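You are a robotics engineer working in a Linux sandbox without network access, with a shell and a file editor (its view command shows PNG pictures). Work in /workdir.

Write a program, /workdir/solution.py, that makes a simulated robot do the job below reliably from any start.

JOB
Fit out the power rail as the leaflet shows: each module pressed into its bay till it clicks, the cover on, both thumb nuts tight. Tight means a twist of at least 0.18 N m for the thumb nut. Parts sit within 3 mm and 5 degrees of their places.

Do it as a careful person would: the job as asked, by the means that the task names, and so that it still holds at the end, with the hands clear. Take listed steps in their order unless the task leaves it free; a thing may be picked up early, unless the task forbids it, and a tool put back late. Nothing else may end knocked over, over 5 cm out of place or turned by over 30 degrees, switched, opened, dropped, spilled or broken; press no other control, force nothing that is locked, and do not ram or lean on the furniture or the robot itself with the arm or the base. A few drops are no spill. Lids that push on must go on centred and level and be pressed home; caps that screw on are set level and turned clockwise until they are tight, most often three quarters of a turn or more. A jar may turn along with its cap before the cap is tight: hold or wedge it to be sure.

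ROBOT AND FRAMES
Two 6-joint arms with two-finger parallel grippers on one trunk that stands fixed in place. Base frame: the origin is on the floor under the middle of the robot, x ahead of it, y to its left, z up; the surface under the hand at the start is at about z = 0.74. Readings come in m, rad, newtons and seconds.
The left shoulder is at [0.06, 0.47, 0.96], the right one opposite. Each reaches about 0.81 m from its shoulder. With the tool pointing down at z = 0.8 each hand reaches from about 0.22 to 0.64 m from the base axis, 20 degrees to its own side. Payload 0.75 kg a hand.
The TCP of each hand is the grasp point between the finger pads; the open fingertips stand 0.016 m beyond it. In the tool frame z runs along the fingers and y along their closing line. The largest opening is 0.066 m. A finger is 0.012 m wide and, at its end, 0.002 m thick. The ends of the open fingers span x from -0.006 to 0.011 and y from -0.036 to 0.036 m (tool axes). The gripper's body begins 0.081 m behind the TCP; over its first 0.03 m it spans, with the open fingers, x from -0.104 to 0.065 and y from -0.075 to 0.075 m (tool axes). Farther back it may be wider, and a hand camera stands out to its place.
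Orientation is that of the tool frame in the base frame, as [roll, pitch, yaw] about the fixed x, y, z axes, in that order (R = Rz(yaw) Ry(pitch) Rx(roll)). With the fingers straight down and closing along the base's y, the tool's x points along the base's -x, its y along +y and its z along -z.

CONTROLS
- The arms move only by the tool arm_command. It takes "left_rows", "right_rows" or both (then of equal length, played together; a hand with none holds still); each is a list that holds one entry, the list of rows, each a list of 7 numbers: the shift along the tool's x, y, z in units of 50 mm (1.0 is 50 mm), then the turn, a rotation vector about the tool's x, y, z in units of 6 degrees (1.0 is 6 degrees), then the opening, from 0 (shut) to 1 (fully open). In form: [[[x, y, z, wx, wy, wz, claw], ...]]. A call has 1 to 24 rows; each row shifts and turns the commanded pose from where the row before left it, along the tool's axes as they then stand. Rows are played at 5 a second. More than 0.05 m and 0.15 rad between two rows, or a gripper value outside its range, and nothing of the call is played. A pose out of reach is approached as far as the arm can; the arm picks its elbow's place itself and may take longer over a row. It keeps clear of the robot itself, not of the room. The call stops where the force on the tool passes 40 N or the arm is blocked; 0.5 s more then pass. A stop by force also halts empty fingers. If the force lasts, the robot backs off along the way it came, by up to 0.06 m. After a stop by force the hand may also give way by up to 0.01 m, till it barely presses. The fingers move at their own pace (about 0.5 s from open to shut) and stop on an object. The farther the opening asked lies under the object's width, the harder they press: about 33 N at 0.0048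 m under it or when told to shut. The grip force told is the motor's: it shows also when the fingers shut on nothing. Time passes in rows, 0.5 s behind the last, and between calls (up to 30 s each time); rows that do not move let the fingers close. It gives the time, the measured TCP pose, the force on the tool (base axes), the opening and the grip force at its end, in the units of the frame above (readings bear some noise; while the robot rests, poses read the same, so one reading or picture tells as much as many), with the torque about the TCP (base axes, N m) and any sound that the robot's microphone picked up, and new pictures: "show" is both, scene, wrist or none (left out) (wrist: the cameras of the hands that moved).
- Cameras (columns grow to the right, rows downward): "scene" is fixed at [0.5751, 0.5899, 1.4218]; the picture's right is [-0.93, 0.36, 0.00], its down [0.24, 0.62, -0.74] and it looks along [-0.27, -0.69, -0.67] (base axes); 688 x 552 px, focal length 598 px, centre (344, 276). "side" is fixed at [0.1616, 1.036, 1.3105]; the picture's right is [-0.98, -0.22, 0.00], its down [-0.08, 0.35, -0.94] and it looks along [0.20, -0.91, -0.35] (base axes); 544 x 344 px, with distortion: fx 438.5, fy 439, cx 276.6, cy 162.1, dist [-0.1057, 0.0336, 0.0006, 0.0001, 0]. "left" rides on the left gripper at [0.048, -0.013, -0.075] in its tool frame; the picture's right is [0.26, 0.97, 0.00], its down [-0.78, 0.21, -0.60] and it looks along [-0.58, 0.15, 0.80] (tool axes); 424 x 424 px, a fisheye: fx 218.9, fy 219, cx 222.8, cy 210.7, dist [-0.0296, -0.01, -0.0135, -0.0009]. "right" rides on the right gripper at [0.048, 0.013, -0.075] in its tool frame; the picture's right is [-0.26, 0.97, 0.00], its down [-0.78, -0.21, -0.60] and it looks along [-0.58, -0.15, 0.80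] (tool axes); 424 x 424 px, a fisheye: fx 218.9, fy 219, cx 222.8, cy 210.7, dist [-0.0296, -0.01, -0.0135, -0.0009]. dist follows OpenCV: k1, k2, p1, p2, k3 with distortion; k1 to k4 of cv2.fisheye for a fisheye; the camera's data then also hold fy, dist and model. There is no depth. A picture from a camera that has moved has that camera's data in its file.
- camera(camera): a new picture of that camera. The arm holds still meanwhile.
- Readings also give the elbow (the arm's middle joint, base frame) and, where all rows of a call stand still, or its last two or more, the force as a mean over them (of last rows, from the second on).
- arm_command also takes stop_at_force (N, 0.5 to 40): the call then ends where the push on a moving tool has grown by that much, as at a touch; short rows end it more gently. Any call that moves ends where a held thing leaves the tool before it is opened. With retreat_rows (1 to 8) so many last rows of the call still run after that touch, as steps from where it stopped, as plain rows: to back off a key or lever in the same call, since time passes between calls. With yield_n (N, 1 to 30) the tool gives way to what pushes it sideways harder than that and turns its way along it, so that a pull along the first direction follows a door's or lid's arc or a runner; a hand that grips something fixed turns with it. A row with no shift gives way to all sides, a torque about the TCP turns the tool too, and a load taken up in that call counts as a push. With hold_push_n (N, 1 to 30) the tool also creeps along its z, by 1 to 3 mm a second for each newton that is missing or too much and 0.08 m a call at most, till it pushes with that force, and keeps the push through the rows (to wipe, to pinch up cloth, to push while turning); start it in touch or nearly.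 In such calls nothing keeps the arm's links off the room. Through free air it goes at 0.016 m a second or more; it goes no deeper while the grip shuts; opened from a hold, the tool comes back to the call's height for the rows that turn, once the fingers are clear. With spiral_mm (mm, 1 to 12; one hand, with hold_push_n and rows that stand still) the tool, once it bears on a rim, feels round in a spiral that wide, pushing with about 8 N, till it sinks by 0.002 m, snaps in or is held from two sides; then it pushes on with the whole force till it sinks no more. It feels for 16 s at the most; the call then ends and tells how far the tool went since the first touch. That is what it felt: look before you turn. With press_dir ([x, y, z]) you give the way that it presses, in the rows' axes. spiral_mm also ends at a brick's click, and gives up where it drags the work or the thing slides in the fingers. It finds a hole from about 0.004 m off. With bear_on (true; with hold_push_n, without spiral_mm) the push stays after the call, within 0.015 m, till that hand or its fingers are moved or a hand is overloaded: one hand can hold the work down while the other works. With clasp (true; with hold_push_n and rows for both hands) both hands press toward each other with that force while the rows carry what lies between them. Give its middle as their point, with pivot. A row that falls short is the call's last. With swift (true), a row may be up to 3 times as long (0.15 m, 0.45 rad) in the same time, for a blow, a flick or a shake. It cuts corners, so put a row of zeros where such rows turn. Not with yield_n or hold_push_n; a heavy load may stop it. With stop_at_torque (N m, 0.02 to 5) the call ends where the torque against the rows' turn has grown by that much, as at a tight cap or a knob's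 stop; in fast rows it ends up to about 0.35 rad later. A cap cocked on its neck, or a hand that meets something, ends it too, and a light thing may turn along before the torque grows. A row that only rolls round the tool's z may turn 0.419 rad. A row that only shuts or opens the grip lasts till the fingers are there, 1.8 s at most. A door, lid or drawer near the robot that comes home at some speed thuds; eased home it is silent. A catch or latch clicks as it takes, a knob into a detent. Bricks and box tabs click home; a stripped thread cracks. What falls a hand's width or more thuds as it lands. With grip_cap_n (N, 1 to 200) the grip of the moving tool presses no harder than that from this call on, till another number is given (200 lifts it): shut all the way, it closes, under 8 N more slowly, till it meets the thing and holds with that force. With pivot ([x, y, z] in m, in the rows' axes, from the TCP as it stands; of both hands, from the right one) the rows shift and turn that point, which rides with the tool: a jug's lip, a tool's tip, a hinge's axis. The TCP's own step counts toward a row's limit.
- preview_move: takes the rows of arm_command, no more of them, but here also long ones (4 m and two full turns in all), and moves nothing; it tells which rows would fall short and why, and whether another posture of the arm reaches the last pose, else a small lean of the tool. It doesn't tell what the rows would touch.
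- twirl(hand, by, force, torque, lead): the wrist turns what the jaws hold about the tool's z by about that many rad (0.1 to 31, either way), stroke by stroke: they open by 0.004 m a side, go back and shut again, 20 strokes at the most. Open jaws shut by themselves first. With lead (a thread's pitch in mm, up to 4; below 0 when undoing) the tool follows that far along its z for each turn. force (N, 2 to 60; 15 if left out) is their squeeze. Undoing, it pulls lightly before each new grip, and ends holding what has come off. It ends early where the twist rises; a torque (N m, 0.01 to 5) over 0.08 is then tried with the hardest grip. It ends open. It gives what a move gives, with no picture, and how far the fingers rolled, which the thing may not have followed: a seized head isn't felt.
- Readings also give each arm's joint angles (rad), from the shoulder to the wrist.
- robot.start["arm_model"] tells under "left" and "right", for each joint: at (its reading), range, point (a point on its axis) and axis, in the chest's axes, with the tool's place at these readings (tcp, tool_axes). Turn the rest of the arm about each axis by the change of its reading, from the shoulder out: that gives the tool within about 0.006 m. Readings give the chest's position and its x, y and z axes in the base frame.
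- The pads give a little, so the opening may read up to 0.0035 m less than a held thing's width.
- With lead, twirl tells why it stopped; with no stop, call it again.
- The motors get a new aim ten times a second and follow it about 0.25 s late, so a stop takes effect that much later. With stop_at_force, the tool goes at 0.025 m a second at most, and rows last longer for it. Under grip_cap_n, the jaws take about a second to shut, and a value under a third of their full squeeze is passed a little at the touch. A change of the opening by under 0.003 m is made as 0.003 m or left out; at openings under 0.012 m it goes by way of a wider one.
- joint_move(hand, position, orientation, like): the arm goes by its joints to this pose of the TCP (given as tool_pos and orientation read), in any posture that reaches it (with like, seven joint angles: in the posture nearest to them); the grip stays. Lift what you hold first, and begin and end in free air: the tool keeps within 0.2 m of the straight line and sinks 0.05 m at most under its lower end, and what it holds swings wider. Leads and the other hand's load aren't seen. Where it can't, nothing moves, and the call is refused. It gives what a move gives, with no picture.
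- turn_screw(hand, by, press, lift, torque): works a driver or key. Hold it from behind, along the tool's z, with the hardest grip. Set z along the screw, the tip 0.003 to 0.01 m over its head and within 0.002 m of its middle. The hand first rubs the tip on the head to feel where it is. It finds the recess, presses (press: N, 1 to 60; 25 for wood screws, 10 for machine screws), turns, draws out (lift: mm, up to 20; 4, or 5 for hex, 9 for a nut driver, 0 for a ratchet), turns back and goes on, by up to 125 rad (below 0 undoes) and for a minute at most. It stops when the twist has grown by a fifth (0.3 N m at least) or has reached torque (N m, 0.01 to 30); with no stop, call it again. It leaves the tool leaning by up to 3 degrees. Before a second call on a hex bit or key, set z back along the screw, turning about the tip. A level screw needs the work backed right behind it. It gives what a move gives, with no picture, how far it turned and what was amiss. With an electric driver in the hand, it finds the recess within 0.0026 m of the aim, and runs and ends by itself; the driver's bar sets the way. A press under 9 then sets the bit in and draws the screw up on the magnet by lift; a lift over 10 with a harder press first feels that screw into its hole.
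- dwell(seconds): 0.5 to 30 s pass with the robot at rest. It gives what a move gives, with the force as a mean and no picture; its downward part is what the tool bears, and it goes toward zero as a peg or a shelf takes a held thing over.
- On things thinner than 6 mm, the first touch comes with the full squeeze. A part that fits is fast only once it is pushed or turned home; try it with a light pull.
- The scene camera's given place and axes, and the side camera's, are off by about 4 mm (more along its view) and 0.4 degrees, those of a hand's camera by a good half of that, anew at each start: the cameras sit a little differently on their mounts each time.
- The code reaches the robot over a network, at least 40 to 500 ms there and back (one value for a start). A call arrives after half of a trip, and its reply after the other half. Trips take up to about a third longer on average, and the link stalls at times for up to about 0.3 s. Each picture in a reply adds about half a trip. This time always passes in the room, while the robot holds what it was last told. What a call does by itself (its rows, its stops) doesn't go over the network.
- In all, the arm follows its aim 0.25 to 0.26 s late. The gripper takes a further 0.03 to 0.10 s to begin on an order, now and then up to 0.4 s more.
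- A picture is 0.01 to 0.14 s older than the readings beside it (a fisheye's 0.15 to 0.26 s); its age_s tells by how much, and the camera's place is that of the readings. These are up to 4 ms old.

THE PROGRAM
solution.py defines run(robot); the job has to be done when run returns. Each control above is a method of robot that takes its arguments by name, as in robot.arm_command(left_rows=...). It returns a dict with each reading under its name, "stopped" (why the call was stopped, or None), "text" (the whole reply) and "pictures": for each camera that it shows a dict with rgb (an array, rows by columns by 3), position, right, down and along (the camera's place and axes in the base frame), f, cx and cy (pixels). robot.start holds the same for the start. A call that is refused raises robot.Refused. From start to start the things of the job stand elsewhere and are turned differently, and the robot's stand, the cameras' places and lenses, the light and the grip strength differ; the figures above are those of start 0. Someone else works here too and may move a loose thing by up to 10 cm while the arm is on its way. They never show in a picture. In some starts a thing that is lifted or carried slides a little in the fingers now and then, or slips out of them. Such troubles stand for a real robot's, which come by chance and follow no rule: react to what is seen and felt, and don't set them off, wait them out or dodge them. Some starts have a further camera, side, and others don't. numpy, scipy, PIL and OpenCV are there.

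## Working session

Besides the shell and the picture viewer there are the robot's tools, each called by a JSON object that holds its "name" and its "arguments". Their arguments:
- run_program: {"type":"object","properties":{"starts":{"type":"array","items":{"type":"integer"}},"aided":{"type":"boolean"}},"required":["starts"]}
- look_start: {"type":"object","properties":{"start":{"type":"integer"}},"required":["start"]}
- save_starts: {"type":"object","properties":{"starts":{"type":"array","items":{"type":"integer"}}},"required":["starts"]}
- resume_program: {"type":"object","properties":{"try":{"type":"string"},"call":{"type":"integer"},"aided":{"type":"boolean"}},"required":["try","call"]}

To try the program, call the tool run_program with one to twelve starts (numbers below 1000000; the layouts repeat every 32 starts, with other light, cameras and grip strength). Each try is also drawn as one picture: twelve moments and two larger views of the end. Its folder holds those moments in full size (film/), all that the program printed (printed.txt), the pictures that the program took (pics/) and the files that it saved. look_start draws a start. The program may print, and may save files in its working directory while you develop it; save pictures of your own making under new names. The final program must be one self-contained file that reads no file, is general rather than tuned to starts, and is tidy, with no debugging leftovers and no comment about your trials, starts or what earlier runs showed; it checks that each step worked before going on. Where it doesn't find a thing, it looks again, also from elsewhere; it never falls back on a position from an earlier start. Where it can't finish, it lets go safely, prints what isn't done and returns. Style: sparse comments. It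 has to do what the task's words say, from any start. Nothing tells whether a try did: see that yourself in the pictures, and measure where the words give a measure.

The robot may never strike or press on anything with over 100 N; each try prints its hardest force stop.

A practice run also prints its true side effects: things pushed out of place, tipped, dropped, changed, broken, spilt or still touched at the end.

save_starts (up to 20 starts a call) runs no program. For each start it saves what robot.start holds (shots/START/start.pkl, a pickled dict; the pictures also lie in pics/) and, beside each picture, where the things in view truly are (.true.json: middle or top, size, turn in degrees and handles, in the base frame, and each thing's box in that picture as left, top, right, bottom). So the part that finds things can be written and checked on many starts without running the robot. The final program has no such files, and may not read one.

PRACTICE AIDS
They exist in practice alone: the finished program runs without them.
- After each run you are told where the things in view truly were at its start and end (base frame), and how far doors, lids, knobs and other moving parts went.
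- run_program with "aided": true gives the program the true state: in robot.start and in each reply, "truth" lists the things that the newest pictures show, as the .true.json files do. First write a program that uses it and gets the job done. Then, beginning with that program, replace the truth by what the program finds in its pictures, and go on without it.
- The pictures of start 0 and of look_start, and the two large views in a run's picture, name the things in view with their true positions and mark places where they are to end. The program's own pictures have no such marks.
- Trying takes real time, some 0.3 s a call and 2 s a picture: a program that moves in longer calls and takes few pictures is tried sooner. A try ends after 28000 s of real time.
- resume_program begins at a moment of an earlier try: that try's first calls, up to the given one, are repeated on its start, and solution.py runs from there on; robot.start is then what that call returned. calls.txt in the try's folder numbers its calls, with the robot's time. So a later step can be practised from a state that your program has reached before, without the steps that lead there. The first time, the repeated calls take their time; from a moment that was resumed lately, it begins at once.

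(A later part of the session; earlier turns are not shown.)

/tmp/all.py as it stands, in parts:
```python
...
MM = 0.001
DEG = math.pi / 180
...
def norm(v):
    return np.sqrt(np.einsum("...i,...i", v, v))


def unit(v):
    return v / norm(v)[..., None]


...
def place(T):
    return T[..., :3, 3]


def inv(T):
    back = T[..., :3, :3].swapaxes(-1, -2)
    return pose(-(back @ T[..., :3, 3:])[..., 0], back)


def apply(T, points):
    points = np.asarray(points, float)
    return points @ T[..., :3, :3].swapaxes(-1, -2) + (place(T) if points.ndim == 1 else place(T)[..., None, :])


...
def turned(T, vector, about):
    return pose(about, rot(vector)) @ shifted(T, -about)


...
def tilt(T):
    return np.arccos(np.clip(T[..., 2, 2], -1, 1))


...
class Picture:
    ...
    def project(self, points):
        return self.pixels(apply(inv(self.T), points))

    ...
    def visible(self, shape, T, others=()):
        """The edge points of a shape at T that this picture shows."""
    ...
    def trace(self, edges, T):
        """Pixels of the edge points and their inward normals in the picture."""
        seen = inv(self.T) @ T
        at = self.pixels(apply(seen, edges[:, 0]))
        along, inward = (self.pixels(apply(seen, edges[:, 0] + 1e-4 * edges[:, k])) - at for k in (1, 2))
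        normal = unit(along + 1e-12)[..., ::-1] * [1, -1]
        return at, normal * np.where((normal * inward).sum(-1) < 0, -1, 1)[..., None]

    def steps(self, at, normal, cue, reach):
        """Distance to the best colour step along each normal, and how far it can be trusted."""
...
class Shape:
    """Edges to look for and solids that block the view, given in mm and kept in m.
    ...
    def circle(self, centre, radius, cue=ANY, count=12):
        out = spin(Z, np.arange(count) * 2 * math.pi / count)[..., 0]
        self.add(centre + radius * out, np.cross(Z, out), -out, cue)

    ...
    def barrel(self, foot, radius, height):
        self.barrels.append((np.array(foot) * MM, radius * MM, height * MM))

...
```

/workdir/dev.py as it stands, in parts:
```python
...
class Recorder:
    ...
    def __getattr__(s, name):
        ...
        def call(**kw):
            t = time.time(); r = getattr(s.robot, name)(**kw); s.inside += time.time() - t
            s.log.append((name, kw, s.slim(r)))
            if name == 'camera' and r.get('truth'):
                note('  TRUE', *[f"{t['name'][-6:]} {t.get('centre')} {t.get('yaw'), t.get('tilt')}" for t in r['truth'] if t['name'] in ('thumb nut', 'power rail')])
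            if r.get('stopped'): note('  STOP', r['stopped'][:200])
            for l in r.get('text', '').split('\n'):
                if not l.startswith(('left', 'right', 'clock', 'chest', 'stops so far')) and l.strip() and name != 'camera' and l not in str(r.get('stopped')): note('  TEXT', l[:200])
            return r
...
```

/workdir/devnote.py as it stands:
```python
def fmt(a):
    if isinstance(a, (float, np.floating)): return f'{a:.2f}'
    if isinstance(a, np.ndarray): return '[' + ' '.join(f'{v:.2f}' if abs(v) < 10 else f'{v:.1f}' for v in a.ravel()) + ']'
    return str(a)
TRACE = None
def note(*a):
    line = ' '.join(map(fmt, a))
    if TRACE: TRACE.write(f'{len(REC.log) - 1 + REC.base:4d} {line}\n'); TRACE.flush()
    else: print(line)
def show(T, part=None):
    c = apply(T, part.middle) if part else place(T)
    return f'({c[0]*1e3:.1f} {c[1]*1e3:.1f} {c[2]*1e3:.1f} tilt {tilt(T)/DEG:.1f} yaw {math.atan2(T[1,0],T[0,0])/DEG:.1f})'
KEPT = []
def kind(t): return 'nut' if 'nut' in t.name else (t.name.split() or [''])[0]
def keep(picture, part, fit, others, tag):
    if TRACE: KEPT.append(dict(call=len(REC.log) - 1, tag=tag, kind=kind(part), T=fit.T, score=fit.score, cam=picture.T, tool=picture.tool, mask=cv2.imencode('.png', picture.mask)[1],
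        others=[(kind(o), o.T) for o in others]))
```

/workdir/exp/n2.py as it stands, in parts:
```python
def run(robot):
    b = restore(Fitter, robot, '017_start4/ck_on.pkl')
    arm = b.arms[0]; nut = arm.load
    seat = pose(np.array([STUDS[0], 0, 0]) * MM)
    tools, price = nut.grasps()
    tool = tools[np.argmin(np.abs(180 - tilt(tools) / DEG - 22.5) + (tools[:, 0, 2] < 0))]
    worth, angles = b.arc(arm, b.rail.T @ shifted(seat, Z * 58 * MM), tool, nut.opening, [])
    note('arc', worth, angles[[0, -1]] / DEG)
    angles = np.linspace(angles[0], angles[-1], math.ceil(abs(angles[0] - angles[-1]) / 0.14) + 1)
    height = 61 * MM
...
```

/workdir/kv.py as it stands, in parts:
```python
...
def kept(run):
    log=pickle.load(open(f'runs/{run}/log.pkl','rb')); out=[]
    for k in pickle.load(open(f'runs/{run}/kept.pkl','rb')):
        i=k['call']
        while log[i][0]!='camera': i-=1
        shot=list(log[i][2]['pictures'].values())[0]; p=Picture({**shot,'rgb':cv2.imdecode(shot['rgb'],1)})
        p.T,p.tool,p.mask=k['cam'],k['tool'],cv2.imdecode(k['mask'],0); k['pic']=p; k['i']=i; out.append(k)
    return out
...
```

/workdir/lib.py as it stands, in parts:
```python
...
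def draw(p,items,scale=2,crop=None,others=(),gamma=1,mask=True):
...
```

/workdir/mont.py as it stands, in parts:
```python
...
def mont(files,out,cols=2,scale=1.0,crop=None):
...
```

```bash
cd /workdir; grep -v "^ *[0-9]*    rib \[" runs/023_start1/trace.txt | cut -c1-200 | awk '$1>=488 && $1<=640' | grep -v "twists\|   at \|stroke"
```

```text
 488   TEXT stops so far: 1, the hardest at 66 N
 489   TEXT stops so far: 1, the hardest at 66 N
 490   TEXT stops so far: 1, the hardest at 66 N
 491   TEXT stops so far: 1, the hardest at 66 N
 492   TEXT stops so far: 1, the hardest at 66 N
 492 CHECKPOINT done6
 493   TEXT stops so far: 1, the hardest at 66 N
 494   TEXT stops so far: 1, the hardest at 66 N
 495 sight thumb nut 0.65 82 contrast 0.79 (592.4 -294.3 744.8 tilt 4.1 yaw -85.0) moved [0.41 -0.83 -1.12]
 495    rib now 0.00 (592.4 -294.3 744.8 tilt 0.0 yaw -30.9)
 495 plan thumb nut left inf lean 172.50 closing [0.00 1.00 0.00] rests 2484
 495 TROUBLE no hand can take the thumb nut
 496   TEXT stops so far: 1, the hardest at 66 N
 497   TEXT stops so far: 1, the hardest at 66 N
 498   TEXT stops so far: 1, the hardest at 66 N
 499   TEXT stops so far: 1, the hardest at 66 N
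 500 rail from afar 0.91 452 [-0.38 -0.67 -1.21 -0.03 -0.16 -0.22]
 501   TEXT stops so far: 1, the hardest at 66 N
 502 sight thumb nut 0.72 109 contrast 0.80 (592.3 -294.1 744.6 tilt 177.2 yaw 25.9) moved [-0.03 0.16 -0.11]
 502    rib now 0.00 (592.3 -294.1 744.6 tilt 180.0 yaw -126.2)
 502 plan thumb nut left inf lean 172.50 closing [0.00 1.00 0.00] rests 4140
 502 TROUBLE no hand can take the thumb nut
 503   TEXT stops so far: 1, the hardest at 66 N
 504   TEXT stops so far: 1, the hardest at 66 N
 505   TEXT stops so far: 1, the hardest at 66 N
 506   TEXT stops so far: 1, the hardest at 66 N
 507 rail from afar 0.90 452 [0.45 0.18 0.07 -0.02 -0.23 0.04]
 508   TEXT stops so far: 1, the hardest at 66 N
 509 sight thumb nut 0.70 83 contrast 0.85 (592.3 -294.1 744.3 tilt 3.9 yaw -16.2) moved [-0.02 -0.01 -0.31]
 509    rib now 0.00 (592.3 -294.1 744.3 tilt 0.0 yaw -12.2)
 509 plan thumb nut left inf lean 172.50 closing [0.00 1.00 0.00] rests 2484
 509 TROUBLE no hand can take the thumb nut
 510   TEXT stops so far: 1, the hardest at 66 N
 511   TEXT stops so far: 1, the hardest at 66 N
 512   TEXT stops so far: 1, the hardest at 66 N
 513   TEXT stops so far: 1, the hardest at 66 N
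 514 rail from afar 0.90 452 [-0.10 0.36 0.15 0.04 -0.16 0.01]
 515   TEXT stops so far: 1, the hardest at 66 N
 516 sight thumb nut 0.68 82 contrast 0.84 (592.2 -294.2 744.6 tilt 3.1 yaw 148.1) moved [-0.13 -0.08 0.28]
 516    rib now 0.00 (592.2 -294.2 744.6 tilt 0.0 yaw -11.9)
 516 plan thumb nut left inf lean 172.50 closing [0.00 1.00 0.00] rests 2484
 516 TROUBLE no hand can take the thumb nut
 517   TEXT stops so far: 1, the hardest at 66 N
 518   TEXT stops so far: 1, the hardest at 66 N
 519   TEXT stops so far: 1, the hardest at 66 N
 520   TEXT stops so far: 1, the hardest at 66 N
 521 rail from afar 0.90 452 [0.27 -0.29 0.15 -0.02 -0.24 -0.03]
 522   TEXT stops so far: 1, the hardest at 66 N
 523 sight thumb nut 0.72 109 contrast 0.80 (592.2 -294.2 744.8 tilt 177.3 yaw -7.2) moved [0.01 -0.03 0.14]
 523    rib now 0.00 (592.2 -294.2 744.8 tilt 180.0 yaw -117.2)
 523 plan thumb nut left inf lean 172.50 closing [0.00 1.00 0.00] rests 4140
 523 TROUBLE no hand can take the thumb nut
 524   TEXT stops so far: 1, the hardest at 66 N
 525   TEXT stops so far: 1, the hardest at 66 N
 526   TEXT stops so far: 1, the hardest at 66 N
 527   TEXT stops so far: 1, the hardest at 66 N
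 528 rail from afar 0.91 452 [-0.18 -0.24 -0.14 -0.01 -0.19 0.02]
 529   TEXT stops so far: 1, the hardest at 66 N
 530 sight thumb nut 0.73 83 contrast 0.80 (592.2 -294.1 744.7 tilt 2.8 yaw 164.9) moved [-0.04 0.10 -0.06]
 530    rib now 0.00 (592.2 -294.1 744.7 tilt 0.0 yaw 99.0)
 530 plan thumb nut left inf lean 172.50 closing [0.00 1.00 0.00] rests 2484
 530 TROUBLE no hand can take the thumb nut
 531   TEXT stops so far: 1, the hardest at 66 N
 532   TEXT stops so far: 1, the hardest at 66 N
 533   TEXT stops so far: 1, the hardest at 66 N
 534   TEXT stops so far: 1, the hardest at 66 N
 535 rail from afar 0.91 452 [0.03 0.08 -0.09 0.02 -0.21 -0.01]
 536   TEXT stops so far: 1, the hardest at 66 N
 537 sight thumb nut 0.69 82 contrast 0.82 (591.7 -294.4 745.4 tilt 1.9 yaw 99.0) moved [-0.45 -0.23 0.70]
 537    rib now 0.00 (591.7 -294.4 745.4 tilt 0.0 yaw 99.0)
 537 plan thumb nut right 1.01 lean 0.00 closing [0.00 1.00 0.00] rests 2484
 538   TEXT stops so far: 1, the hardest at 66 N
 539   TEXT stops so far: 1, the hardest at 66 N
 540 sight thumb nut 0.71 82 contrast 0.72 (591.8 -294.4 745.8 tilt 2.1 yaw 99.0) moved [0.13 -0.03 0.44]
 540    rib now 0.00 (591.8 -294.4 745.8 tilt 0.0 yaw 99.0)
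 541   TEXT stops so far: 1, the hardest at 66 N
 542   TEXT stops so far: 1, the hardest at 66 N
 543   TEXT stops so far: 1, the hardest at 66 N
 544   TEXT stops so far: 1, the hardest at 66 N
 544 at grasp [-0.84 -0.00 -2.40 -0.25 0.11 0.03] [0.70 0.10 -2.30]
 545   TEXT stops so far: 1, the hardest at 66 N
 545 gap 24.80 [-0.74 -0.00 -2.20 -0.25 0.11 -0.08] [0.74 0.59 -0.15]
 546   TEXT stops so far: 1, the hardest at 66 N
 547 grip 0.59 0.63 47 [-0.70 -0.09 0.81 -0.02 0.71 0.00] [0.20 -0.01 -0.04 0.01 0.89 0.00] gap 24.80
 547 next 0.00 3.00
 547 first arc -155.00 165.00 lean 0.82
 548   TEXT stops so far: 1, the hardest at 66 N
 549 grip 0.62 0.67 48 [0.12 -0.04 -0.02 -0.03 0.50 0.00] [0.34 0.10 -0.20 0.10 1.47 -0.00] gap 24.80
 549 rail 0.85 263 [-1.05 0.70 -0.02 0.20 -0.38 -0.11]
 550   TEXT stops so far: 1, the hardest at 66 N
 551   TEXT stops so far: 1, the hardest at 66 N
 552   TEXT stops so far: 1, the hardest at 66 N
 552    start [0.82 -4.43 1.04 -0.25 -0.18 0.12] [8.70 6.70 -1.80] [-0.23 0.97 0.00]
 553   TEXT stops so far: 1, the hardest at 66 N
 553    feel [0.42 -2.73 1.15 -0.25 -0.18 0.12] [-1.70 -1.90 0.80]
 554   TEXT stops so far: 1, the hardest at 66 N
 554    feel [0.32 -4.12 -0.05 -0.30 0.05 -0.05] [1.20 1.10 0.40]
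 555   TEXT stops so far: 1, the hardest at 66 N
 555    feel [-0.25 1.67 1.34 -0.24 -0.47 -0.05] [-7.50 -6.00 -0.30]
 556   TEXT stops so far: 1, the hardest at 66 N
 556    feel [-0.58 -3.42 -4.05 -0.30 0.05 0.06] [3.90 3.40 0.00]
 557   TEXT stops so far: 1, the hardest at 66 N
 557    feel [-1.76 -1.52 -3.95 -0.68 -0.16 -0.05] [-6.60 -4.40 0.60]
 558 grip 0.56 0.61 47 [-0.12 0.03 0.24 0.04 0.55 -0.00] [0.45 0.02 -0.33 0.01 1.29 -0.00] gap 24.80
 558 rail 0.86 244 [-0.11 -0.19 -0.05 0.12 -0.29 -0.03]
 558    on stud True [1.79 -1.73 -4.30] 1.11
 559   TEXT stops so far: 1, the hardest at 66 N
 560   TEXT stops so far: 1, the hardest at 66 N
 561   TEXT stops so far: 1, the hardest at 66 N
 562   TEXT stops so far: 1, the hardest at 66 N
 562 arc right -75.00 165.00 lean 0.00
 563   TEXT stops so far: 1, the hardest at 66 N
 564   TEXT stops so far: 1, the hardest at 66 N
 565   TEXT stops so far: 1, the hardest at 66 N
 566   TEXT stops so far: 1, the hardest at 66 N
 567   TEXT stops so far: 1, the hardest at 66 N
 568   TEXT stops so far: 1, the hardest at 66 N
 569   TEXT stops so far: 1, the hardest at 66 N
 570   TEXT stops so far: 1, the hardest at 66 N
 571   TEXT stops so far: 1, the hardest at 66 N
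 572   TEXT stops so far: 1, the hardest at 66 N
 573 rail 0.82 293 [0.20 0.15 -0.23 0.14 -0.30 0.12]
 573 nut 0.41 82 [0.25 -1.22 6.23] 1.72
 574   TEXT stops so far: 1, the hardest at 66 N
 575   TEXT stops so far: 1, the hardest at 66 N
 576   TEXT stops so far: 1, the hardest at 66 N
 577   TEXT stops so far: 1, the hardest at 66 N
 578   TEXT stops so far: 1, the hardest at 66 N
 579   TEXT stops so far: 1, the hardest at 66 N
 580 rail 0.81 272 [-0.11 0.11 -0.22 0.17 -0.37 -0.06]
 580 nut 0.32 81 [-0.99 -0.56 6.88] 0.63
 580 TROUBLE the thumb nut is not on its stud
 581   TEXT stops so far: 1, the hardest at 66 N
 582   TEXT stops so far: 1, the hardest at 66 N
 583   TEXT stops so far: 1, the hardest at 66 N
 584   TEXT stops so far: 1, the hardest at 66 N
 585   TEXT stops so far: 1, the hardest at 66 N
 586 rail from afar 0.91 439 [1.11 -0.67 0.53 0.08 -0.23 0.14]
 587   TEXT stops so far: 1, the hardest at 66 N
 588 sight thumb nut 0.66 75 contrast 1.06 (500.3 -151.6 811.5 tilt 24.6 yaw 157.1) moved [-5.96 11.8 -8.24]
 588    rib now 0.00 (500.3 -151.6 811.5 tilt 24.6 yaw -93.9)
 588 plan thumb nut right 0.01 lean 7.50 closing [0.00 1.00 0.00] rests 2484
 589   TEXT stops so far: 1, the hardest at 66 N
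 590   TEXT stops so far: 1, the hardest at 66 N
 591 sight thumb nut 0.66 79 contrast 0.99 (498.5 -152.6 812.4 tilt 24.1 yaw -94.0) moved [-1.76 -0.99 0.81]
 591    rib now 0.00 (498.5 -152.6 812.4 tilt 24.1 yaw -94.0)
 592   TEXT stops so far: 1, the hardest at 66 N
 593   TEXT stops so far: 1, the hardest at 66 N
 594   TEXT stops so far: 1, the hardest at 66 N
 594 at grasp [0.11 -0.21 -0.41 0.11 -0.14 -0.30] [2.30 1.80 1.60]
 595   TEXT stops so far: 1, the hardest at 66 N
 595 gap 24.80 [0.01 -0.31 -0.71 0.19 -0.04 -0.21] [-1.80 -1.21 3.11]
 596   TEXT stops so far: 1, the hardest at 66 N
 597 grip 0.61 0.59 48 [0.10 -0.16 -0.44 0.02 -0.06 -0.00] [-0.31 0.01 0.16 -0.01 -1.73 0.00] gap 24.80
 597 next 0.00 3.00
 597 first arc -0.00 165.00 lean 7.60
 598   TEXT stops so far: 1, the hardest at 66 N
 599 grip 0.69 0.69 49 [-0.00 0.05 -0.40 -0.06 0.32 0.01] [0.21 0.00 -0.22 0.00 0.47 0.00] gap 24.80
 599 rail 0.87 123 [-0.72 -0.82 0.59 -0.02 -0.00 -0.25]
 600   TEXT stops so far: 1, the hardest at 66 N
 601   TEXT stops so far: 1, the hardest at 66 N
 601    start [-3.14 -1.63 2.10 -0.33 0.10 -0.41] [8.90 5.20 -2.00] [0.88 0.47 0.00]
 602   TEXT stops so far: 1, the hardest at 66 N
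 602    feel [-4.64 -1.61 -5.40 -0.41 0.26 -0.38] [1.50 1.00 7.00]
 603   TEXT stops so far: 1, the hardest at 66 N
 603    feel [-4.54 -1.61 -5.70 -0.22 0.15 -0.35] [1.00 2.20 13.3]
 604   TEXT stops so far: 1, the hardest at 66 N
 604    feel [-0.33 1.17 -8.50 0.03 0.16 -0.02] [-9.00 -4.40 1.80]
 605   TEXT stops so far: 1, the hardest at 66 N
 605    feel [-0.23 1.17 -8.71 0.16 -0.09 -0.12] [3.00 3.40 13.2]
 606 grip 0.65 0.65 49 [0.13 0.00 -0.42 0.02 0.29 -0.00] [0.30 0.02 -0.36 0.02 0.64 -0.00] gap 24.80
 606 rail 0.84 120 [0.13 -0.04 0.27 0.06 0.02 -0.02]
 606    on stud True [-1.18 -0.25 -8.42] 0.28
 607   TEXT stops so far: 1, the hardest at 66 N
 608   TEXT stops so far: 1, the hardest at 66 N
 609   TEXT stops so far: 1, the hardest at 66 N
 610   TEXT stops so far: 1, the hardest at 66 N
 610 arc right -75.00 165.00 lean 0.00
 611   TEXT stops so far: 1, the hardest at 66 N
 612   TEXT stops so far: 1, the hardest at 66 N
 613   TEXT stops so far: 1, the hardest at 66 N
 614   TEXT stops so far: 1, the hardest at 66 N
 615   TEXT stops so far: 1, the hardest at 66 N
 616   TEXT stops so far: 1, the hardest at 66 N
 617   TEXT stops so far: 1, the hardest at 66 N
 618   TEXT stops so far: 1, the hardest at 66 N
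 619   TEXT stops so far: 1, the hardest at 66 N
 620   TEXT stops so far: 1, the hardest at 66 N
 621 rail 0.83 277 [-0.59 1.49 -1.36 0.13 -0.41 0.05]
 621 nut 0.60 82 [0.64 0.78 2.39] 2.55
 622   TEXT stops so far: 1, the hardest at 66 N
 623   TEXT stops so far: 1, the hardest at 66 N
 624   TEXT stops so far: 1, the hardest at 66 N
 625   TEXT stops so far: 1, the hardest at 66 N
 626   TEXT stops so far: 1, the hardest at 66 N
 627 rail 0.84 268 [0.05 -0.79 0.94 0.08 -0.44 0.07]
 627 nut 0.64 82 [0.36 0.50 0.80] 2.58
 628   TEXT stops so far: 1, the hardest at 66 N
 629   TEXT stops so far: 1, the hardest at 66 N
 630   TEXT stops so far: 1, the hardest at 66 N
 631   TEXT stops so far: 1, the hardest at 66 N
 632   TEXT stops so far: 1, the hardest at 66 N
 633 rail 0.82 270 [0.27 -0.27 -0.17 0.09 -0.48 -0.11]
 633 nut 0.64 82 [0.00 0.15 0.12] 2.26
 634   TEXT stops so far: 1, the hardest at 66 N
 635   TEXT stops so far: 1, the hardest at 66 N
 636   TEXT stops so far: 1, the hardest at 66 N
 637   TEXT stops so far: 1, the hardest at 66 N
 638   TEXT stops so far: 1, the hardest at 66 N
 639   TEXT stops so far: 1, the hardest at 66 N
 640   TEXT stops so far: 1, the hardest at 66 N
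```

```bash
cd /workdir; cat > t.py <<'E'
from kv import *
ims=[]
for run in ('023_start1','023_start7','022_start4','017_start4'):
    try: ks=kept(run)
    except Exception as e: print(run,e); continue
    n=0
    for k in ks:
        if k['kind']=='nut' and k['tag'] in('sight','grip'):
            p=k['pic']; c=p.project(apply(k['T'],[0,0,.01]))
            im=draw(p,[],3,crop=(c[0],c[1],36),mask=False)
            cv2.putText(im,f"{run[:3]}/{run[-1]} {k['i']} {k['tag']} {tilt(k['T'])/DEG:.0f}",(2,14),0,.5,(0,0,255),1); ims.append(im)
print(len(ims))
mont(ims[:48],'v/a.png',8)
E
python3 t.py
```

```text
52
```

View /workdir/v/a.png

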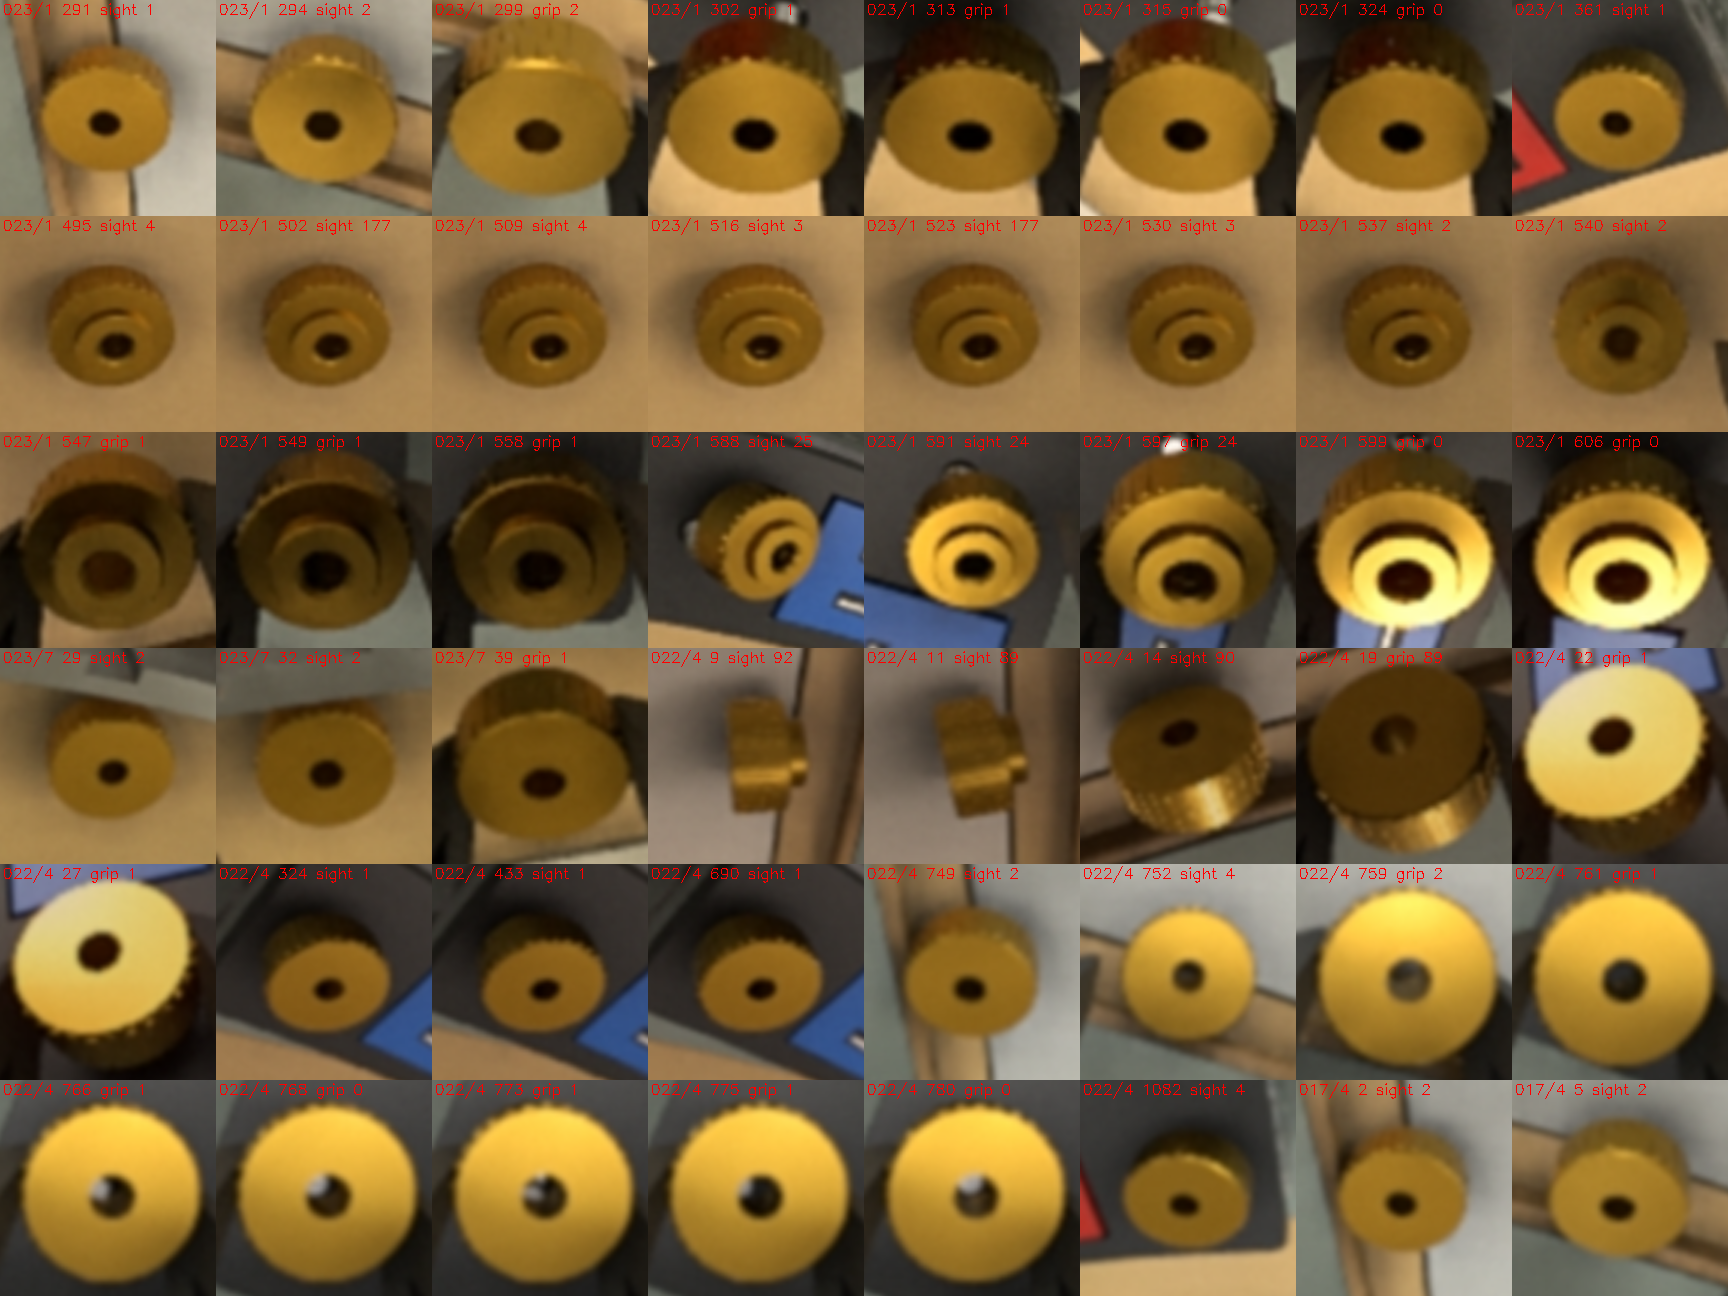

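```bash
cd /workdir; cat > t.py <<'E'
from kv import *
def boss_shape():
    shape = Shape(2)
    shape.barrel((0, 0, 4), 13, 12)
    shape.barrel((0, 0, 0), 8, 4)
    for z in (0, 4):
        shape.circle((0, 0, z), 8, count=24)
    return shape
BOSS=boss_shape()
FLIP=turned(np.eye(4),X*math.pi,np.array([0,0,.01]))
def feat(p,T):
    e=p.visible(BOSS,T)
    e=e[norm(e[:,0,:2])<9*MM]
    if len(e)<3: return 0,0,0
    at,n=p.trace(e,T)
    d,tr=p.steps(at,n,e[:,3],1.5)
    eye=apply(inv(T),place(p.T))
    return len(e),tr.mean(),unit(eye)[2]
for run in ('023_start1','023_start7','022_start4','017_start4','018_start4','021_start4'):
    try: ks=kept(run)
    except Exception as e: print(run,e); continue
    n=0
    for k in ks:
        if k['kind']=='nut' and (k['tag'] in('sight','grip') or k['i']%7==0):
            p=k['pic']
            print(run,k['i'],k['tag'],f"tilt {tilt(k['T'])/DEG:.0f} dist {norm(place(p.T)-place(k['T']))*1e3:.0f} score {k['score']:.2f}",np.array(feat(p,k['T'])),np.array(feat(p,k['T']@FLIP)))
E
python3 t.py
```

```text
023_start1 291 sight tilt 1 dist 152 score 0.76 [0 0 0] [39.    0.   -0.82]
023_start1 294 sight tilt 2 dist 133 score 0.75 [0 0 0] [39.    0.05 -0.81]
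023_start1 299 grip tilt 2 dist 106 score 0.78 [0 0 0] [32.    0.25 -0.68]
023_start1 302 grip tilt 1 dist 109 score 0.77 [0 0 0] [35.    0.23 -0.7 ]
023_start1 313 grip tilt 1 dist 109 score 0.78 [0 0 0] [35.    0.25 -0.69]
023_start1 315 grip tilt 0 dist 109 score 0.79 [0 0 0] [35.    0.27 -0.69]
023_start1 324 grip tilt 0 dist 110 score 0.73 [0 0 0] [36.    0.25 -0.68]
023_start1 361 sight tilt 1 dist 153 score 0.80 [0 0 0] [39.    0.01 -0.81]
023_start1 371 nut tilt 2 dist 110 score 0.71 [0 0 0] [39.    0.32 -0.51]
023_start1 441 nut tilt 2 dist 110 score 0.74 [0 0 0] [39.    0.28 -0.51]
023_start1 483 nut tilt 2 dist 110 score 0.71 [0 0 0] [39.    0.26 -0.51]
023_start1 495 sight tilt 4 dist 155 score 0.65 [0 0 0] [39.    0.83 -0.88]
023_start1 502 sight tilt 177 dist 138 score 0.72 [39.    0.84 -0.85] [0 0 0]
023_start1 509 sight tilt 4 dist 153 score 0.70 [0 0 0] [39.    0.78 -0.87]
023_start1 516 sight tilt 3 dist 154 score 0.68 [0 0 0] [39.    0.81 -0.85]
023_start1 523 sight tilt 177 dist 137 score 0.72 [39.    0.83 -0.84] [0 0 0]
023_start1 530 sight tilt 3 dist 155 score 0.73 [0 0 0] [39.    0.81 -0.86]
023_start1 537 sight tilt 2 dist 154 score 0.69 [0 0 0] [39.    0.82 -0.85]
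023_start1 540 sight tilt 2 dist 143 score 0.71 [0 0 0] [38.    0.75 -0.93]
023_start1 547 grip tilt 1 dist 112 score 0.59 [0 0 0] [34.    0.81 -0.84]
023_start1 549 grip tilt 1 dist 112 score 0.62 [0 0 0] [34.    0.77 -0.84]
023_start1 558 grip tilt 1 dist 112 score 0.56 [0 0 0] [34.    0.72 -0.83]
023_start1 588 sight tilt 25 dist 163 score 0.66 [0 0 0] [40.    0.93 -0.71]
023_start1 591 sight tilt 24 dist 146 score 0.66 [0 0 0] [39.    0.82 -0.83]
023_start1 597 grip tilt 24 dist 111 score 0.61 [0 0 0] [33.    0.83 -0.77]
023_start1 599 grip tilt 0 dist 111 score 0.69 [0 0 0] [33.    0.77 -0.77]
023_start1 606 grip tilt 0 dist 111 score 0.65 [0 0 0] [32.    0.73 -0.76]
023_start7 29 sight tilt 2 dist 153 score 0.75 [0 0 0] [39.    0.   -0.79]
023_start7 32 sight tilt 2 dist 139 score 0.73 [0 0 0] [39.    0.01 -0.82]
023_start7 39 grip tilt 1 dist 111 score 0.78 [0 0 0] [34.    0.25 -0.69]
022_start4 9 sight tilt 92 dist 153 score 0.69 [16.    1.    0.11] [46.    0.64  0.02]
022_start4 11 sight tilt 89 dist 143 score 0.72 [16.    1.    0.11] [43.    0.69  0.03]
022_start4 14 sight tilt 90 dist 126 score 0.71 [0 0 0] [40.    0.28 -0.64]
022_start4 19 grip tilt 89 dist 107 score 0.74 [0 0 0] [34.    0.02 -0.8 ]
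022_start4 22 grip tilt 1 dist 107 score 0.85 [0 0 0] [34.    0.02 -0.8 ]
022_start4 27 grip tilt 1 dist 107 score 0.86 [0 0 0] [34.    0.03 -0.79]
022_start4 35 nut tilt 1 dist 119 score 0.82 [0 0 0] [39.    0.4  -0.52]
022_start4 210 nut tilt 1 dist 106 score 0.80 [7.   1.   0.54] [39.    0.23 -0.39]
022_start4 217 nut tilt 1 dist 107 score 0.80 [7.   1.   0.54] [39.    0.24 -0.39]
022_start4 280 nut tilt 1 dist 106 score 0.78 [7.   1.   0.53] [39.    0.19 -0.38]
022_start4 324 sight tilt 1 dist 156 score 0.79 [0 0 0] [39.    0.16 -0.74]
022_start4 385 nut tilt 1 dist 106 score 0.81 [7.   1.   0.53] [40.    0.23 -0.37]
022_start4 399 nut tilt 1 dist 107 score 0.78 [6.   1.   0.54] [40.    0.21 -0.39]
022_start4 433 sight tilt 1 dist 156 score 0.75 [0 0 0] [39.    0.13 -0.73]
022_start4 518 nut tilt 1 dist 106 score 0.78 [6.   1.   0.54] [39.    0.24 -0.39]
022_start4 532 nut tilt 1 dist 106 score 0.78 [6.   1.   0.54] [40.    0.21 -0.39]
022_start4 546 nut tilt 1 dist 107 score 0.76 [7.   1.   0.53] [40.    0.24 -0.37]
022_start4 595 nut tilt 1 dist 106 score 0.77 [6.   1.   0.55] [40.    0.2  -0.39]
022_start4 651 nut tilt 1 dist 106 score 0.76 [6.   1.   0.54] [40.    0.24 -0.38]
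022_start4 658 nut tilt 1 dist 106 score 0.79 [6.   1.   0.54] [40.    0.21 -0.39]
022_start4 690 sight tilt 1 dist 157 score 0.81 [0 0 0] [40.    0.13 -0.75]
022_start4 693 nut tilt 1 dist 112 score 0.80 [0 0 0] [39.    0.37 -0.54]
022_start4 721 nut tilt 1 dist 106 score 0.77 [7.   1.   0.54] [39.    0.19 -0.38]
022_start4 728 nut tilt 1 dist 107 score 0.79 [7.   1.   0.54] [39.    0.17 -0.38]
022_start4 735 nut tilt 1 dist 108 score 0.79 [6.   1.   0.55] [39.    0.25 -0.4 ]
022_start4 749 sight tilt 2 dist 148 score 0.74 [0 0 0] [39.    0.03 -0.78]
022_start4 752 sight tilt 4 dist 148 score 0.87 [0 0 0] [38.    0.08 -0.99]
022_start4 759 grip tilt 2 dist 113 score 0.77 [0 0 0] [32.    0.08 -0.97]
022_start4 761 grip tilt 1 dist 112 score 0.77 [0 0 0] [31.    0.03 -0.97]
022_start4 766 grip tilt 1 dist 111 score 0.74 [0 0 0] [31.    0.03 -0.97]
022_start4 768 grip tilt 0 dist 111 score 0.73 [0 0 0] [31.    0.03 -0.97]
022_start4 773 grip tilt 1 dist 111 score 0.73 [0 0 0] [31.    0.01 -0.97]
022_start4 775 grip tilt 1 dist 111 score 0.72 [0 0 0] [31.    0.03 -0.97]
022_start4 780 grip tilt 0 dist 111 score 0.73 [0 0 0] [32.    0.02 -0.97]
022_start4 819 nut tilt 1 dist 114 score 0.72 [5.   1.   0.57] [39.    0.16 -0.43]
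022_start4 826 nut tilt 2 dist 113 score 0.71 [7.   1.   0.53] [39.    0.21 -0.39]
022_start4 840 nut tilt 2 dist 113 score 0.71 [7.   1.   0.53] [39.    0.23 -0.39]
022_start4 854 nut tilt 1 dist 113 score 0.73 [7.   1.   0.53] [39.    0.21 -0.38]
022_start4 875 nut tilt 2 dist 113 score 0.72 [7.   1.   0.54] [39.    0.2  -0.39]
022_start4 896 nut tilt 2 dist 113 score 0.72 [7.   1.   0.54] [39.    0.16 -0.4 ]
022_start4 959 nut tilt 1 dist 113 score 0.73 [7.   1.   0.53] [39.    0.15 -0.39]
022_start4 980 nut tilt 1 dist 114 score 0.75 [7.   1.   0.54] [39.    0.16 -0.39]
022_start4 1029 nut tilt 1 dist 115 score 0.71 [7.   1.   0.55] [39.    0.23 -0.41]
022_start4 1036 nut tilt 1 dist 113 score 0.75 [7.   1.   0.54] [39.    0.17 -0.39]
022_start4 1043 nut tilt 2 dist 115 score 0.71 [7.   1.   0.54] [39.    0.22 -0.4 ]
022_start4 1064 nut tilt 2 dist 113 score 0.75 [7.   1.   0.52] [39.    0.08 -0.38]
022_start4 1082 sight tilt 4 dist 156 score 0.72 [0 0 0] [40.   0.1 -0.8]
022_start4 1085 nut tilt 1 dist 125 score 0.72 [0 0 0] [39.    0.34 -0.52]
022_start4 1092 nut tilt 1 dist 108 score 0.77 [7.   1.   0.53] [39.    0.21 -0.38]
022_start4 1106 nut tilt 1 dist 115 score 0.72 [7.   1.   0.53] [39.    0.23 -0.38]
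022_start4 1162 nut tilt 2 dist 115 score 0.73 [7.   1.   0.53] [39.    0.25 -0.39]
017_start4 2 sight tilt 2 dist 153 score 0.74 [0 0 0] [39.    0.   -0.85]
017_start4 5 sight tilt 2 dist 138 score 0.73 [0 0 0] [39.    0.13 -0.73]
017_start4 10 grip tilt 2 dist 111 score 0.77 [0 0 0] [35.    0.36 -0.56]
017_start4 13 grip tilt 1 dist 111 score 0.77 [0 0 0] [36.    0.38 -0.56]
017_start4 18 grip tilt 0 dist 111 score 0.76 [0 0 0] [35.    0.36 -0.57]
017_start4 27 grip tilt 6 dist 111 score 0.73 [3.   0.67 0.6 ] [39.    0.25 -0.47]
```

```bash
cd /workdir; sed -i "s/'stops so far')) and l.strip()/'stops so far')) and l.strip()/" dev.py; grep -v "^ *[0-9]*    rib \[\|stops so far" runs/023_start1/trace.txt | cut -c1-220 | awk '$1>=288 && $1<=420'; cat js.py
```

```text
 288 cover seat 0.72 217 [-0.47 -1.13 -0.63 -0.49 2.12 -2.61]
 288 CHECKPOINT done5
 291 sight thumb nut 0.76 83 contrast 1.02 (493.3 287.4 748.7 tilt 1.1 yaw 3.8) moved [1.87 1.25 0.50]
 291    rib now 0.00 (493.3 287.4 748.7 tilt 0.0 yaw -78.2)
 291 plan thumb nut left 0.22 lean 15.00 closing [0.00 1.00 0.00] rests 2520
 294 sight thumb nut 0.75 82 contrast 0.96 (493.2 286.6 749.6 tilt 2.3 yaw -78.2) moved [-0.10 -0.82 0.86]
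 294    rib now 0.00 (493.2 286.6 749.6 tilt 0.0 yaw -78.2)
 296 at grasp [0.07 -0.86 0.04 0.35 -0.24 -0.30] [1.60 -0.10 2.30]
 297 gap 24.10 [0.17 -1.14 -0.11 -0.10 -0.12 -0.33] [-0.29 0.05 2.61]
 299 grip 0.72 0.78 47 [-0.19 0.08 -0.34 0.00 0.34 -0.00] [0.42 -0.04 -0.44 0.01 1.49 -0.00] gap 24.10
 299 next 0.00 3.01
 299 first arc -220.00 160.00 lean 16.93
 302 grip 0.77 0.79 51 [0.73 0.04 2.91 -0.00 -0.10 0.00] [-0.37 0.05 0.59 0.04 -0.74 -0.01] gap 24.10
 302 rail 0.61 151 [1.46 1.23 -1.20 -0.12 0.12 0.35]
 305    start [-2.15 3.00 2.33 -0.11 -0.16 0.01] [8.10 -9.70 -0.50] [0.64 -0.76 0.00]
 306    feel [-0.16 -0.40 -0.92 -0.49 -0.29 -0.01] [-6.70 6.70 -0.10]
 307    feel [0.64 -0.06 -3.15 -0.31 -0.38 -0.37] [1.30 -0.60 5.80]
 308    feel [2.01 -0.31 -2.65 0.45 0.62 0.05] [-15.3 15.7 4.20]
 309    feel [0.76 -0.14 -3.25 0.03 0.10 0.04] [6.50 -7.50 11.4]
 310    feel [1.70 -0.77 -3.42 0.53 0.20 0.51] [-13.7 16.6 2.60]
 311    feel [1.26 -0.28 -3.74 -0.22 -0.24 -0.45] [4.40 -8.60 11.2]
 312    feel [1.80 -0.85 -3.65 0.68 0.10 0.53] [-12.9 16.0 2.00]
 313 grip 0.78 0.75 48 [-0.82 0.06 0.15 0.04 0.51 -0.01] [0.28 -0.03 -0.26 -0.04 1.10 0.01] gap 24.10
 313 rail 0.61 136 [1.64 -0.74 -0.62 0.09 0.12 -0.07]
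 313    on stud False [-1.00 0.57 -3.39] 0.61
 315 grip 0.79 0.80 49 [-0.03 -0.03 0.14 -0.08 -0.12 0.03] [-0.17 0.01 0.21 0.01 -0.50 -0.00] gap 24.10
 315 rail 0.69 154 [0.09 0.01 -0.46 0.13 -0.10 -0.26]
 318    start [3.12 -2.42 1.75 0.04 0.01 0.13] [4.80 -5.10 -3.20] [-0.64 0.77 -0.00]
 319    feel [2.62 -2.64 -0.04 0.11 0.20 0.18] [-2.20 3.60 7.60]
 320    feel [2.62 -2.73 0.06 0.07 0.17 0.17] [-6.10 7.20 5.60]
 321    feel [1.32 -1.47 -0.17 -0.49 -0.82 -0.26] [5.70 -6.40 9.30]
 322    feel [3.09 -0.03 -2.42 0.73 0.39 0.66] [-12.6 15.9 -0.30]
 323    feel [2.53 0.18 -2.97 0.52 -0.35 0.27] [2.10 -1.50 11.0]
 324 grip 0.73 0.76 50 [-0.74 -0.00 0.84 0.07 0.39 -0.02] [0.42 0.00 -0.47 0.01 1.79 -0.00] gap 24.10
 324 rail 0.64 137 [1.52 -0.27 0.48 0.03 0.14 -0.32]
 324    on stud True [-1.21 0.95 -3.81] 0.39
 328 arc left -235.00 150.00 lean 30.00
 337    twists [0.14 0.12 0.06 0.08 0.08 0.08] 42.30
 338   STOP stopped in row 2 (left hand): the force on the tool passed its limit at 66 N (the readings are from after the stop); the commanded pose is now the measured one
 339 rail 0.90 257 [-1.04 -0.13 0.83 0.00 0.34 -0.79]
 339 nut 0.77 74 [-0.32 0.42 5.04] 1.11
 342    at [1.31 1.19 2.42 -0.07 -0.20 0.21]
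 344    stroke 0.14 0 [-1.01 -1.74 2.31] 24.50
 347 rail 0.82 132 [-0.03 -0.26 0.09 -0.18 0.53 0.08]
 347 nut 0.67 84 [-0.73 0.41 4.65] 1.04
 350    at [2.05 -3.10 17.9 -1.28 -1.09 -0.04]
 351    stroke -0.04 0 [2.22 -3.41 19.4] 0.00
 352 TROUBLE the fingers do not hold the thumb nut
 358 rail from afar 0.90 452 [-0.63 -0.21 -0.92 0.12 0.03 -0.03]
 361 sight thumb nut 0.80 83 contrast 0.98 (509.6 86.1 819.4 tilt 0.7 yaw -90.9) moved [1.17 0.83 1.06]
 361    rib now 0.00 (509.6 86.1 819.4 tilt 0.0 yaw -90.9)
 361 arc left -235.00 150.00 lean 30.00
 369    twists [0.15 0.17 0.09 0.13 0.11 0.07] 42.00
 371 rail 0.81 134 [0.43 0.09 1.29 -0.22 0.51 0.03]
 371 nut 0.71 83 [-0.45 0.37 4.80] 1.30
 372    at [-0.06 1.56 -0.79 0.31 0.22 0.29]
 374    stroke 0.10 0 [0.49 -0.91 -0.84] 24.50
 377 rail 0.73 134 [0.99 0.61 -0.85 -0.12 0.18 0.06]
 377 nut 0.70 83 [-0.19 -0.21 4.78] 1.42
 378    at [1.31 1.15 0.51 0.36 -0.09 -0.05]
 380    stroke 0.15 0 [-0.64 -1.85 0.20] 24.50
 383 rail 0.69 135 [0.20 0.03 -0.10 -0.10 0.07 -0.10]
 383 nut 0.73 83 [-0.40 -0.27 4.23] 0.96
 384    at [0.88 0.69 0.17 0.44 -0.31 0.03]
 386    stroke 0.12 0 [-0.19 -1.64 -0.15] 24.50
 389 rail 0.82 133 [-0.66 -0.31 0.67 -0.17 0.53 0.17]
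 389 nut 0.71 83 [-0.52 0.32 3.52] 1.23
 390    at [-0.77 -0.04 -0.73 0.09 0.08 -0.30]
 392    stroke 0.13 0 [0.53 0.15 -1.70] 24.10
 395 rail 0.72 134 [0.76 0.26 -0.57 -0.09 0.23 -0.02]
 395 nut 0.68 84 [-0.47 -0.05 3.33] 1.38
 398    at [0.32 -0.19 1.64 -0.19 -0.07 0.19]
 400    stroke 0.12 0 [-0.20 -0.80 1.82] 24.10
 403 rail 0.69 132 [0.25 0.14 -0.08 -0.07 0.07 -0.11]
 403 nut 0.72 84 [-0.64 -0.25 2.84] 1.33
 404    at [-0.55 0.23 -1.64 0.11 0.09 0.24]
 406    stroke 0.13 0 [0.02 -0.87 -1.72] 24.10
 409 rail 0.71 133 [-0.04 -0.08 0.23 -0.11 0.09 -0.01]
 409 nut 0.70 83 [-0.32 0.09 2.50] 1.56
 411    at [0.75 0.63 -1.45 0.10 -0.11 0.13]
 413    stroke 0.11 0 [-0.75 -2.03 -1.35] 24.10
 416 rail 0.77 135 [-0.32 -0.43 0.36 -0.13 0.43 0.12]
 416 nut 0.69 84 [-0.53 0.08 1.99] 1.12
 417    at [-0.43 1.22 -1.61 0.55 0.08 0.07]
 419    stroke 0.14 0 [-0.00 -1.26 -1.06] 24.10
from lib import *
run,side,lo,hi=sys.argv[1],sys.argv[2],int(sys.argv[3]),int(sys.argv[4])
log=pickle.load(open(f'runs/{run}/log.pkl','rb')); ch=Chain(log[0][2],side); cmd=read(log[0][2],side)
t0=0
for i,(n,kw,r) in enumerate(log):
    if side+'_rows' in kw:
        st=[]
        for row in kw[side+'_rows'][0]:
            cmd=cmd@pose(np.array(row[:3])*.05,rot(np.array(row[3:6])*6*DEG)); st.append(norm(ch.wrist(cmd)))
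        T=read(r,side); q,c=ch.inverse(T)*1e3,ch.inverse(cmd)*1e3
        f=lambda v:' '.join(f'{x:5.0f}' for x in v)
        if lo<=i<=hi: print(f'{i:3d} {len(st):2d} t {r["clock"]-t0:4.1f} st {st[0]:.3f} {max(st):.3f} {st[-1]:.3f} got {norm(ch.wrist(T)):.3f} q',f(q),'| err',f(q-c),'| xyz',f(offset(T,cmd)*U), 'STOP' if r['stopped'] else '')
        if r['stopped']: cmd=T
    t0=r.get('clock',t0)
```

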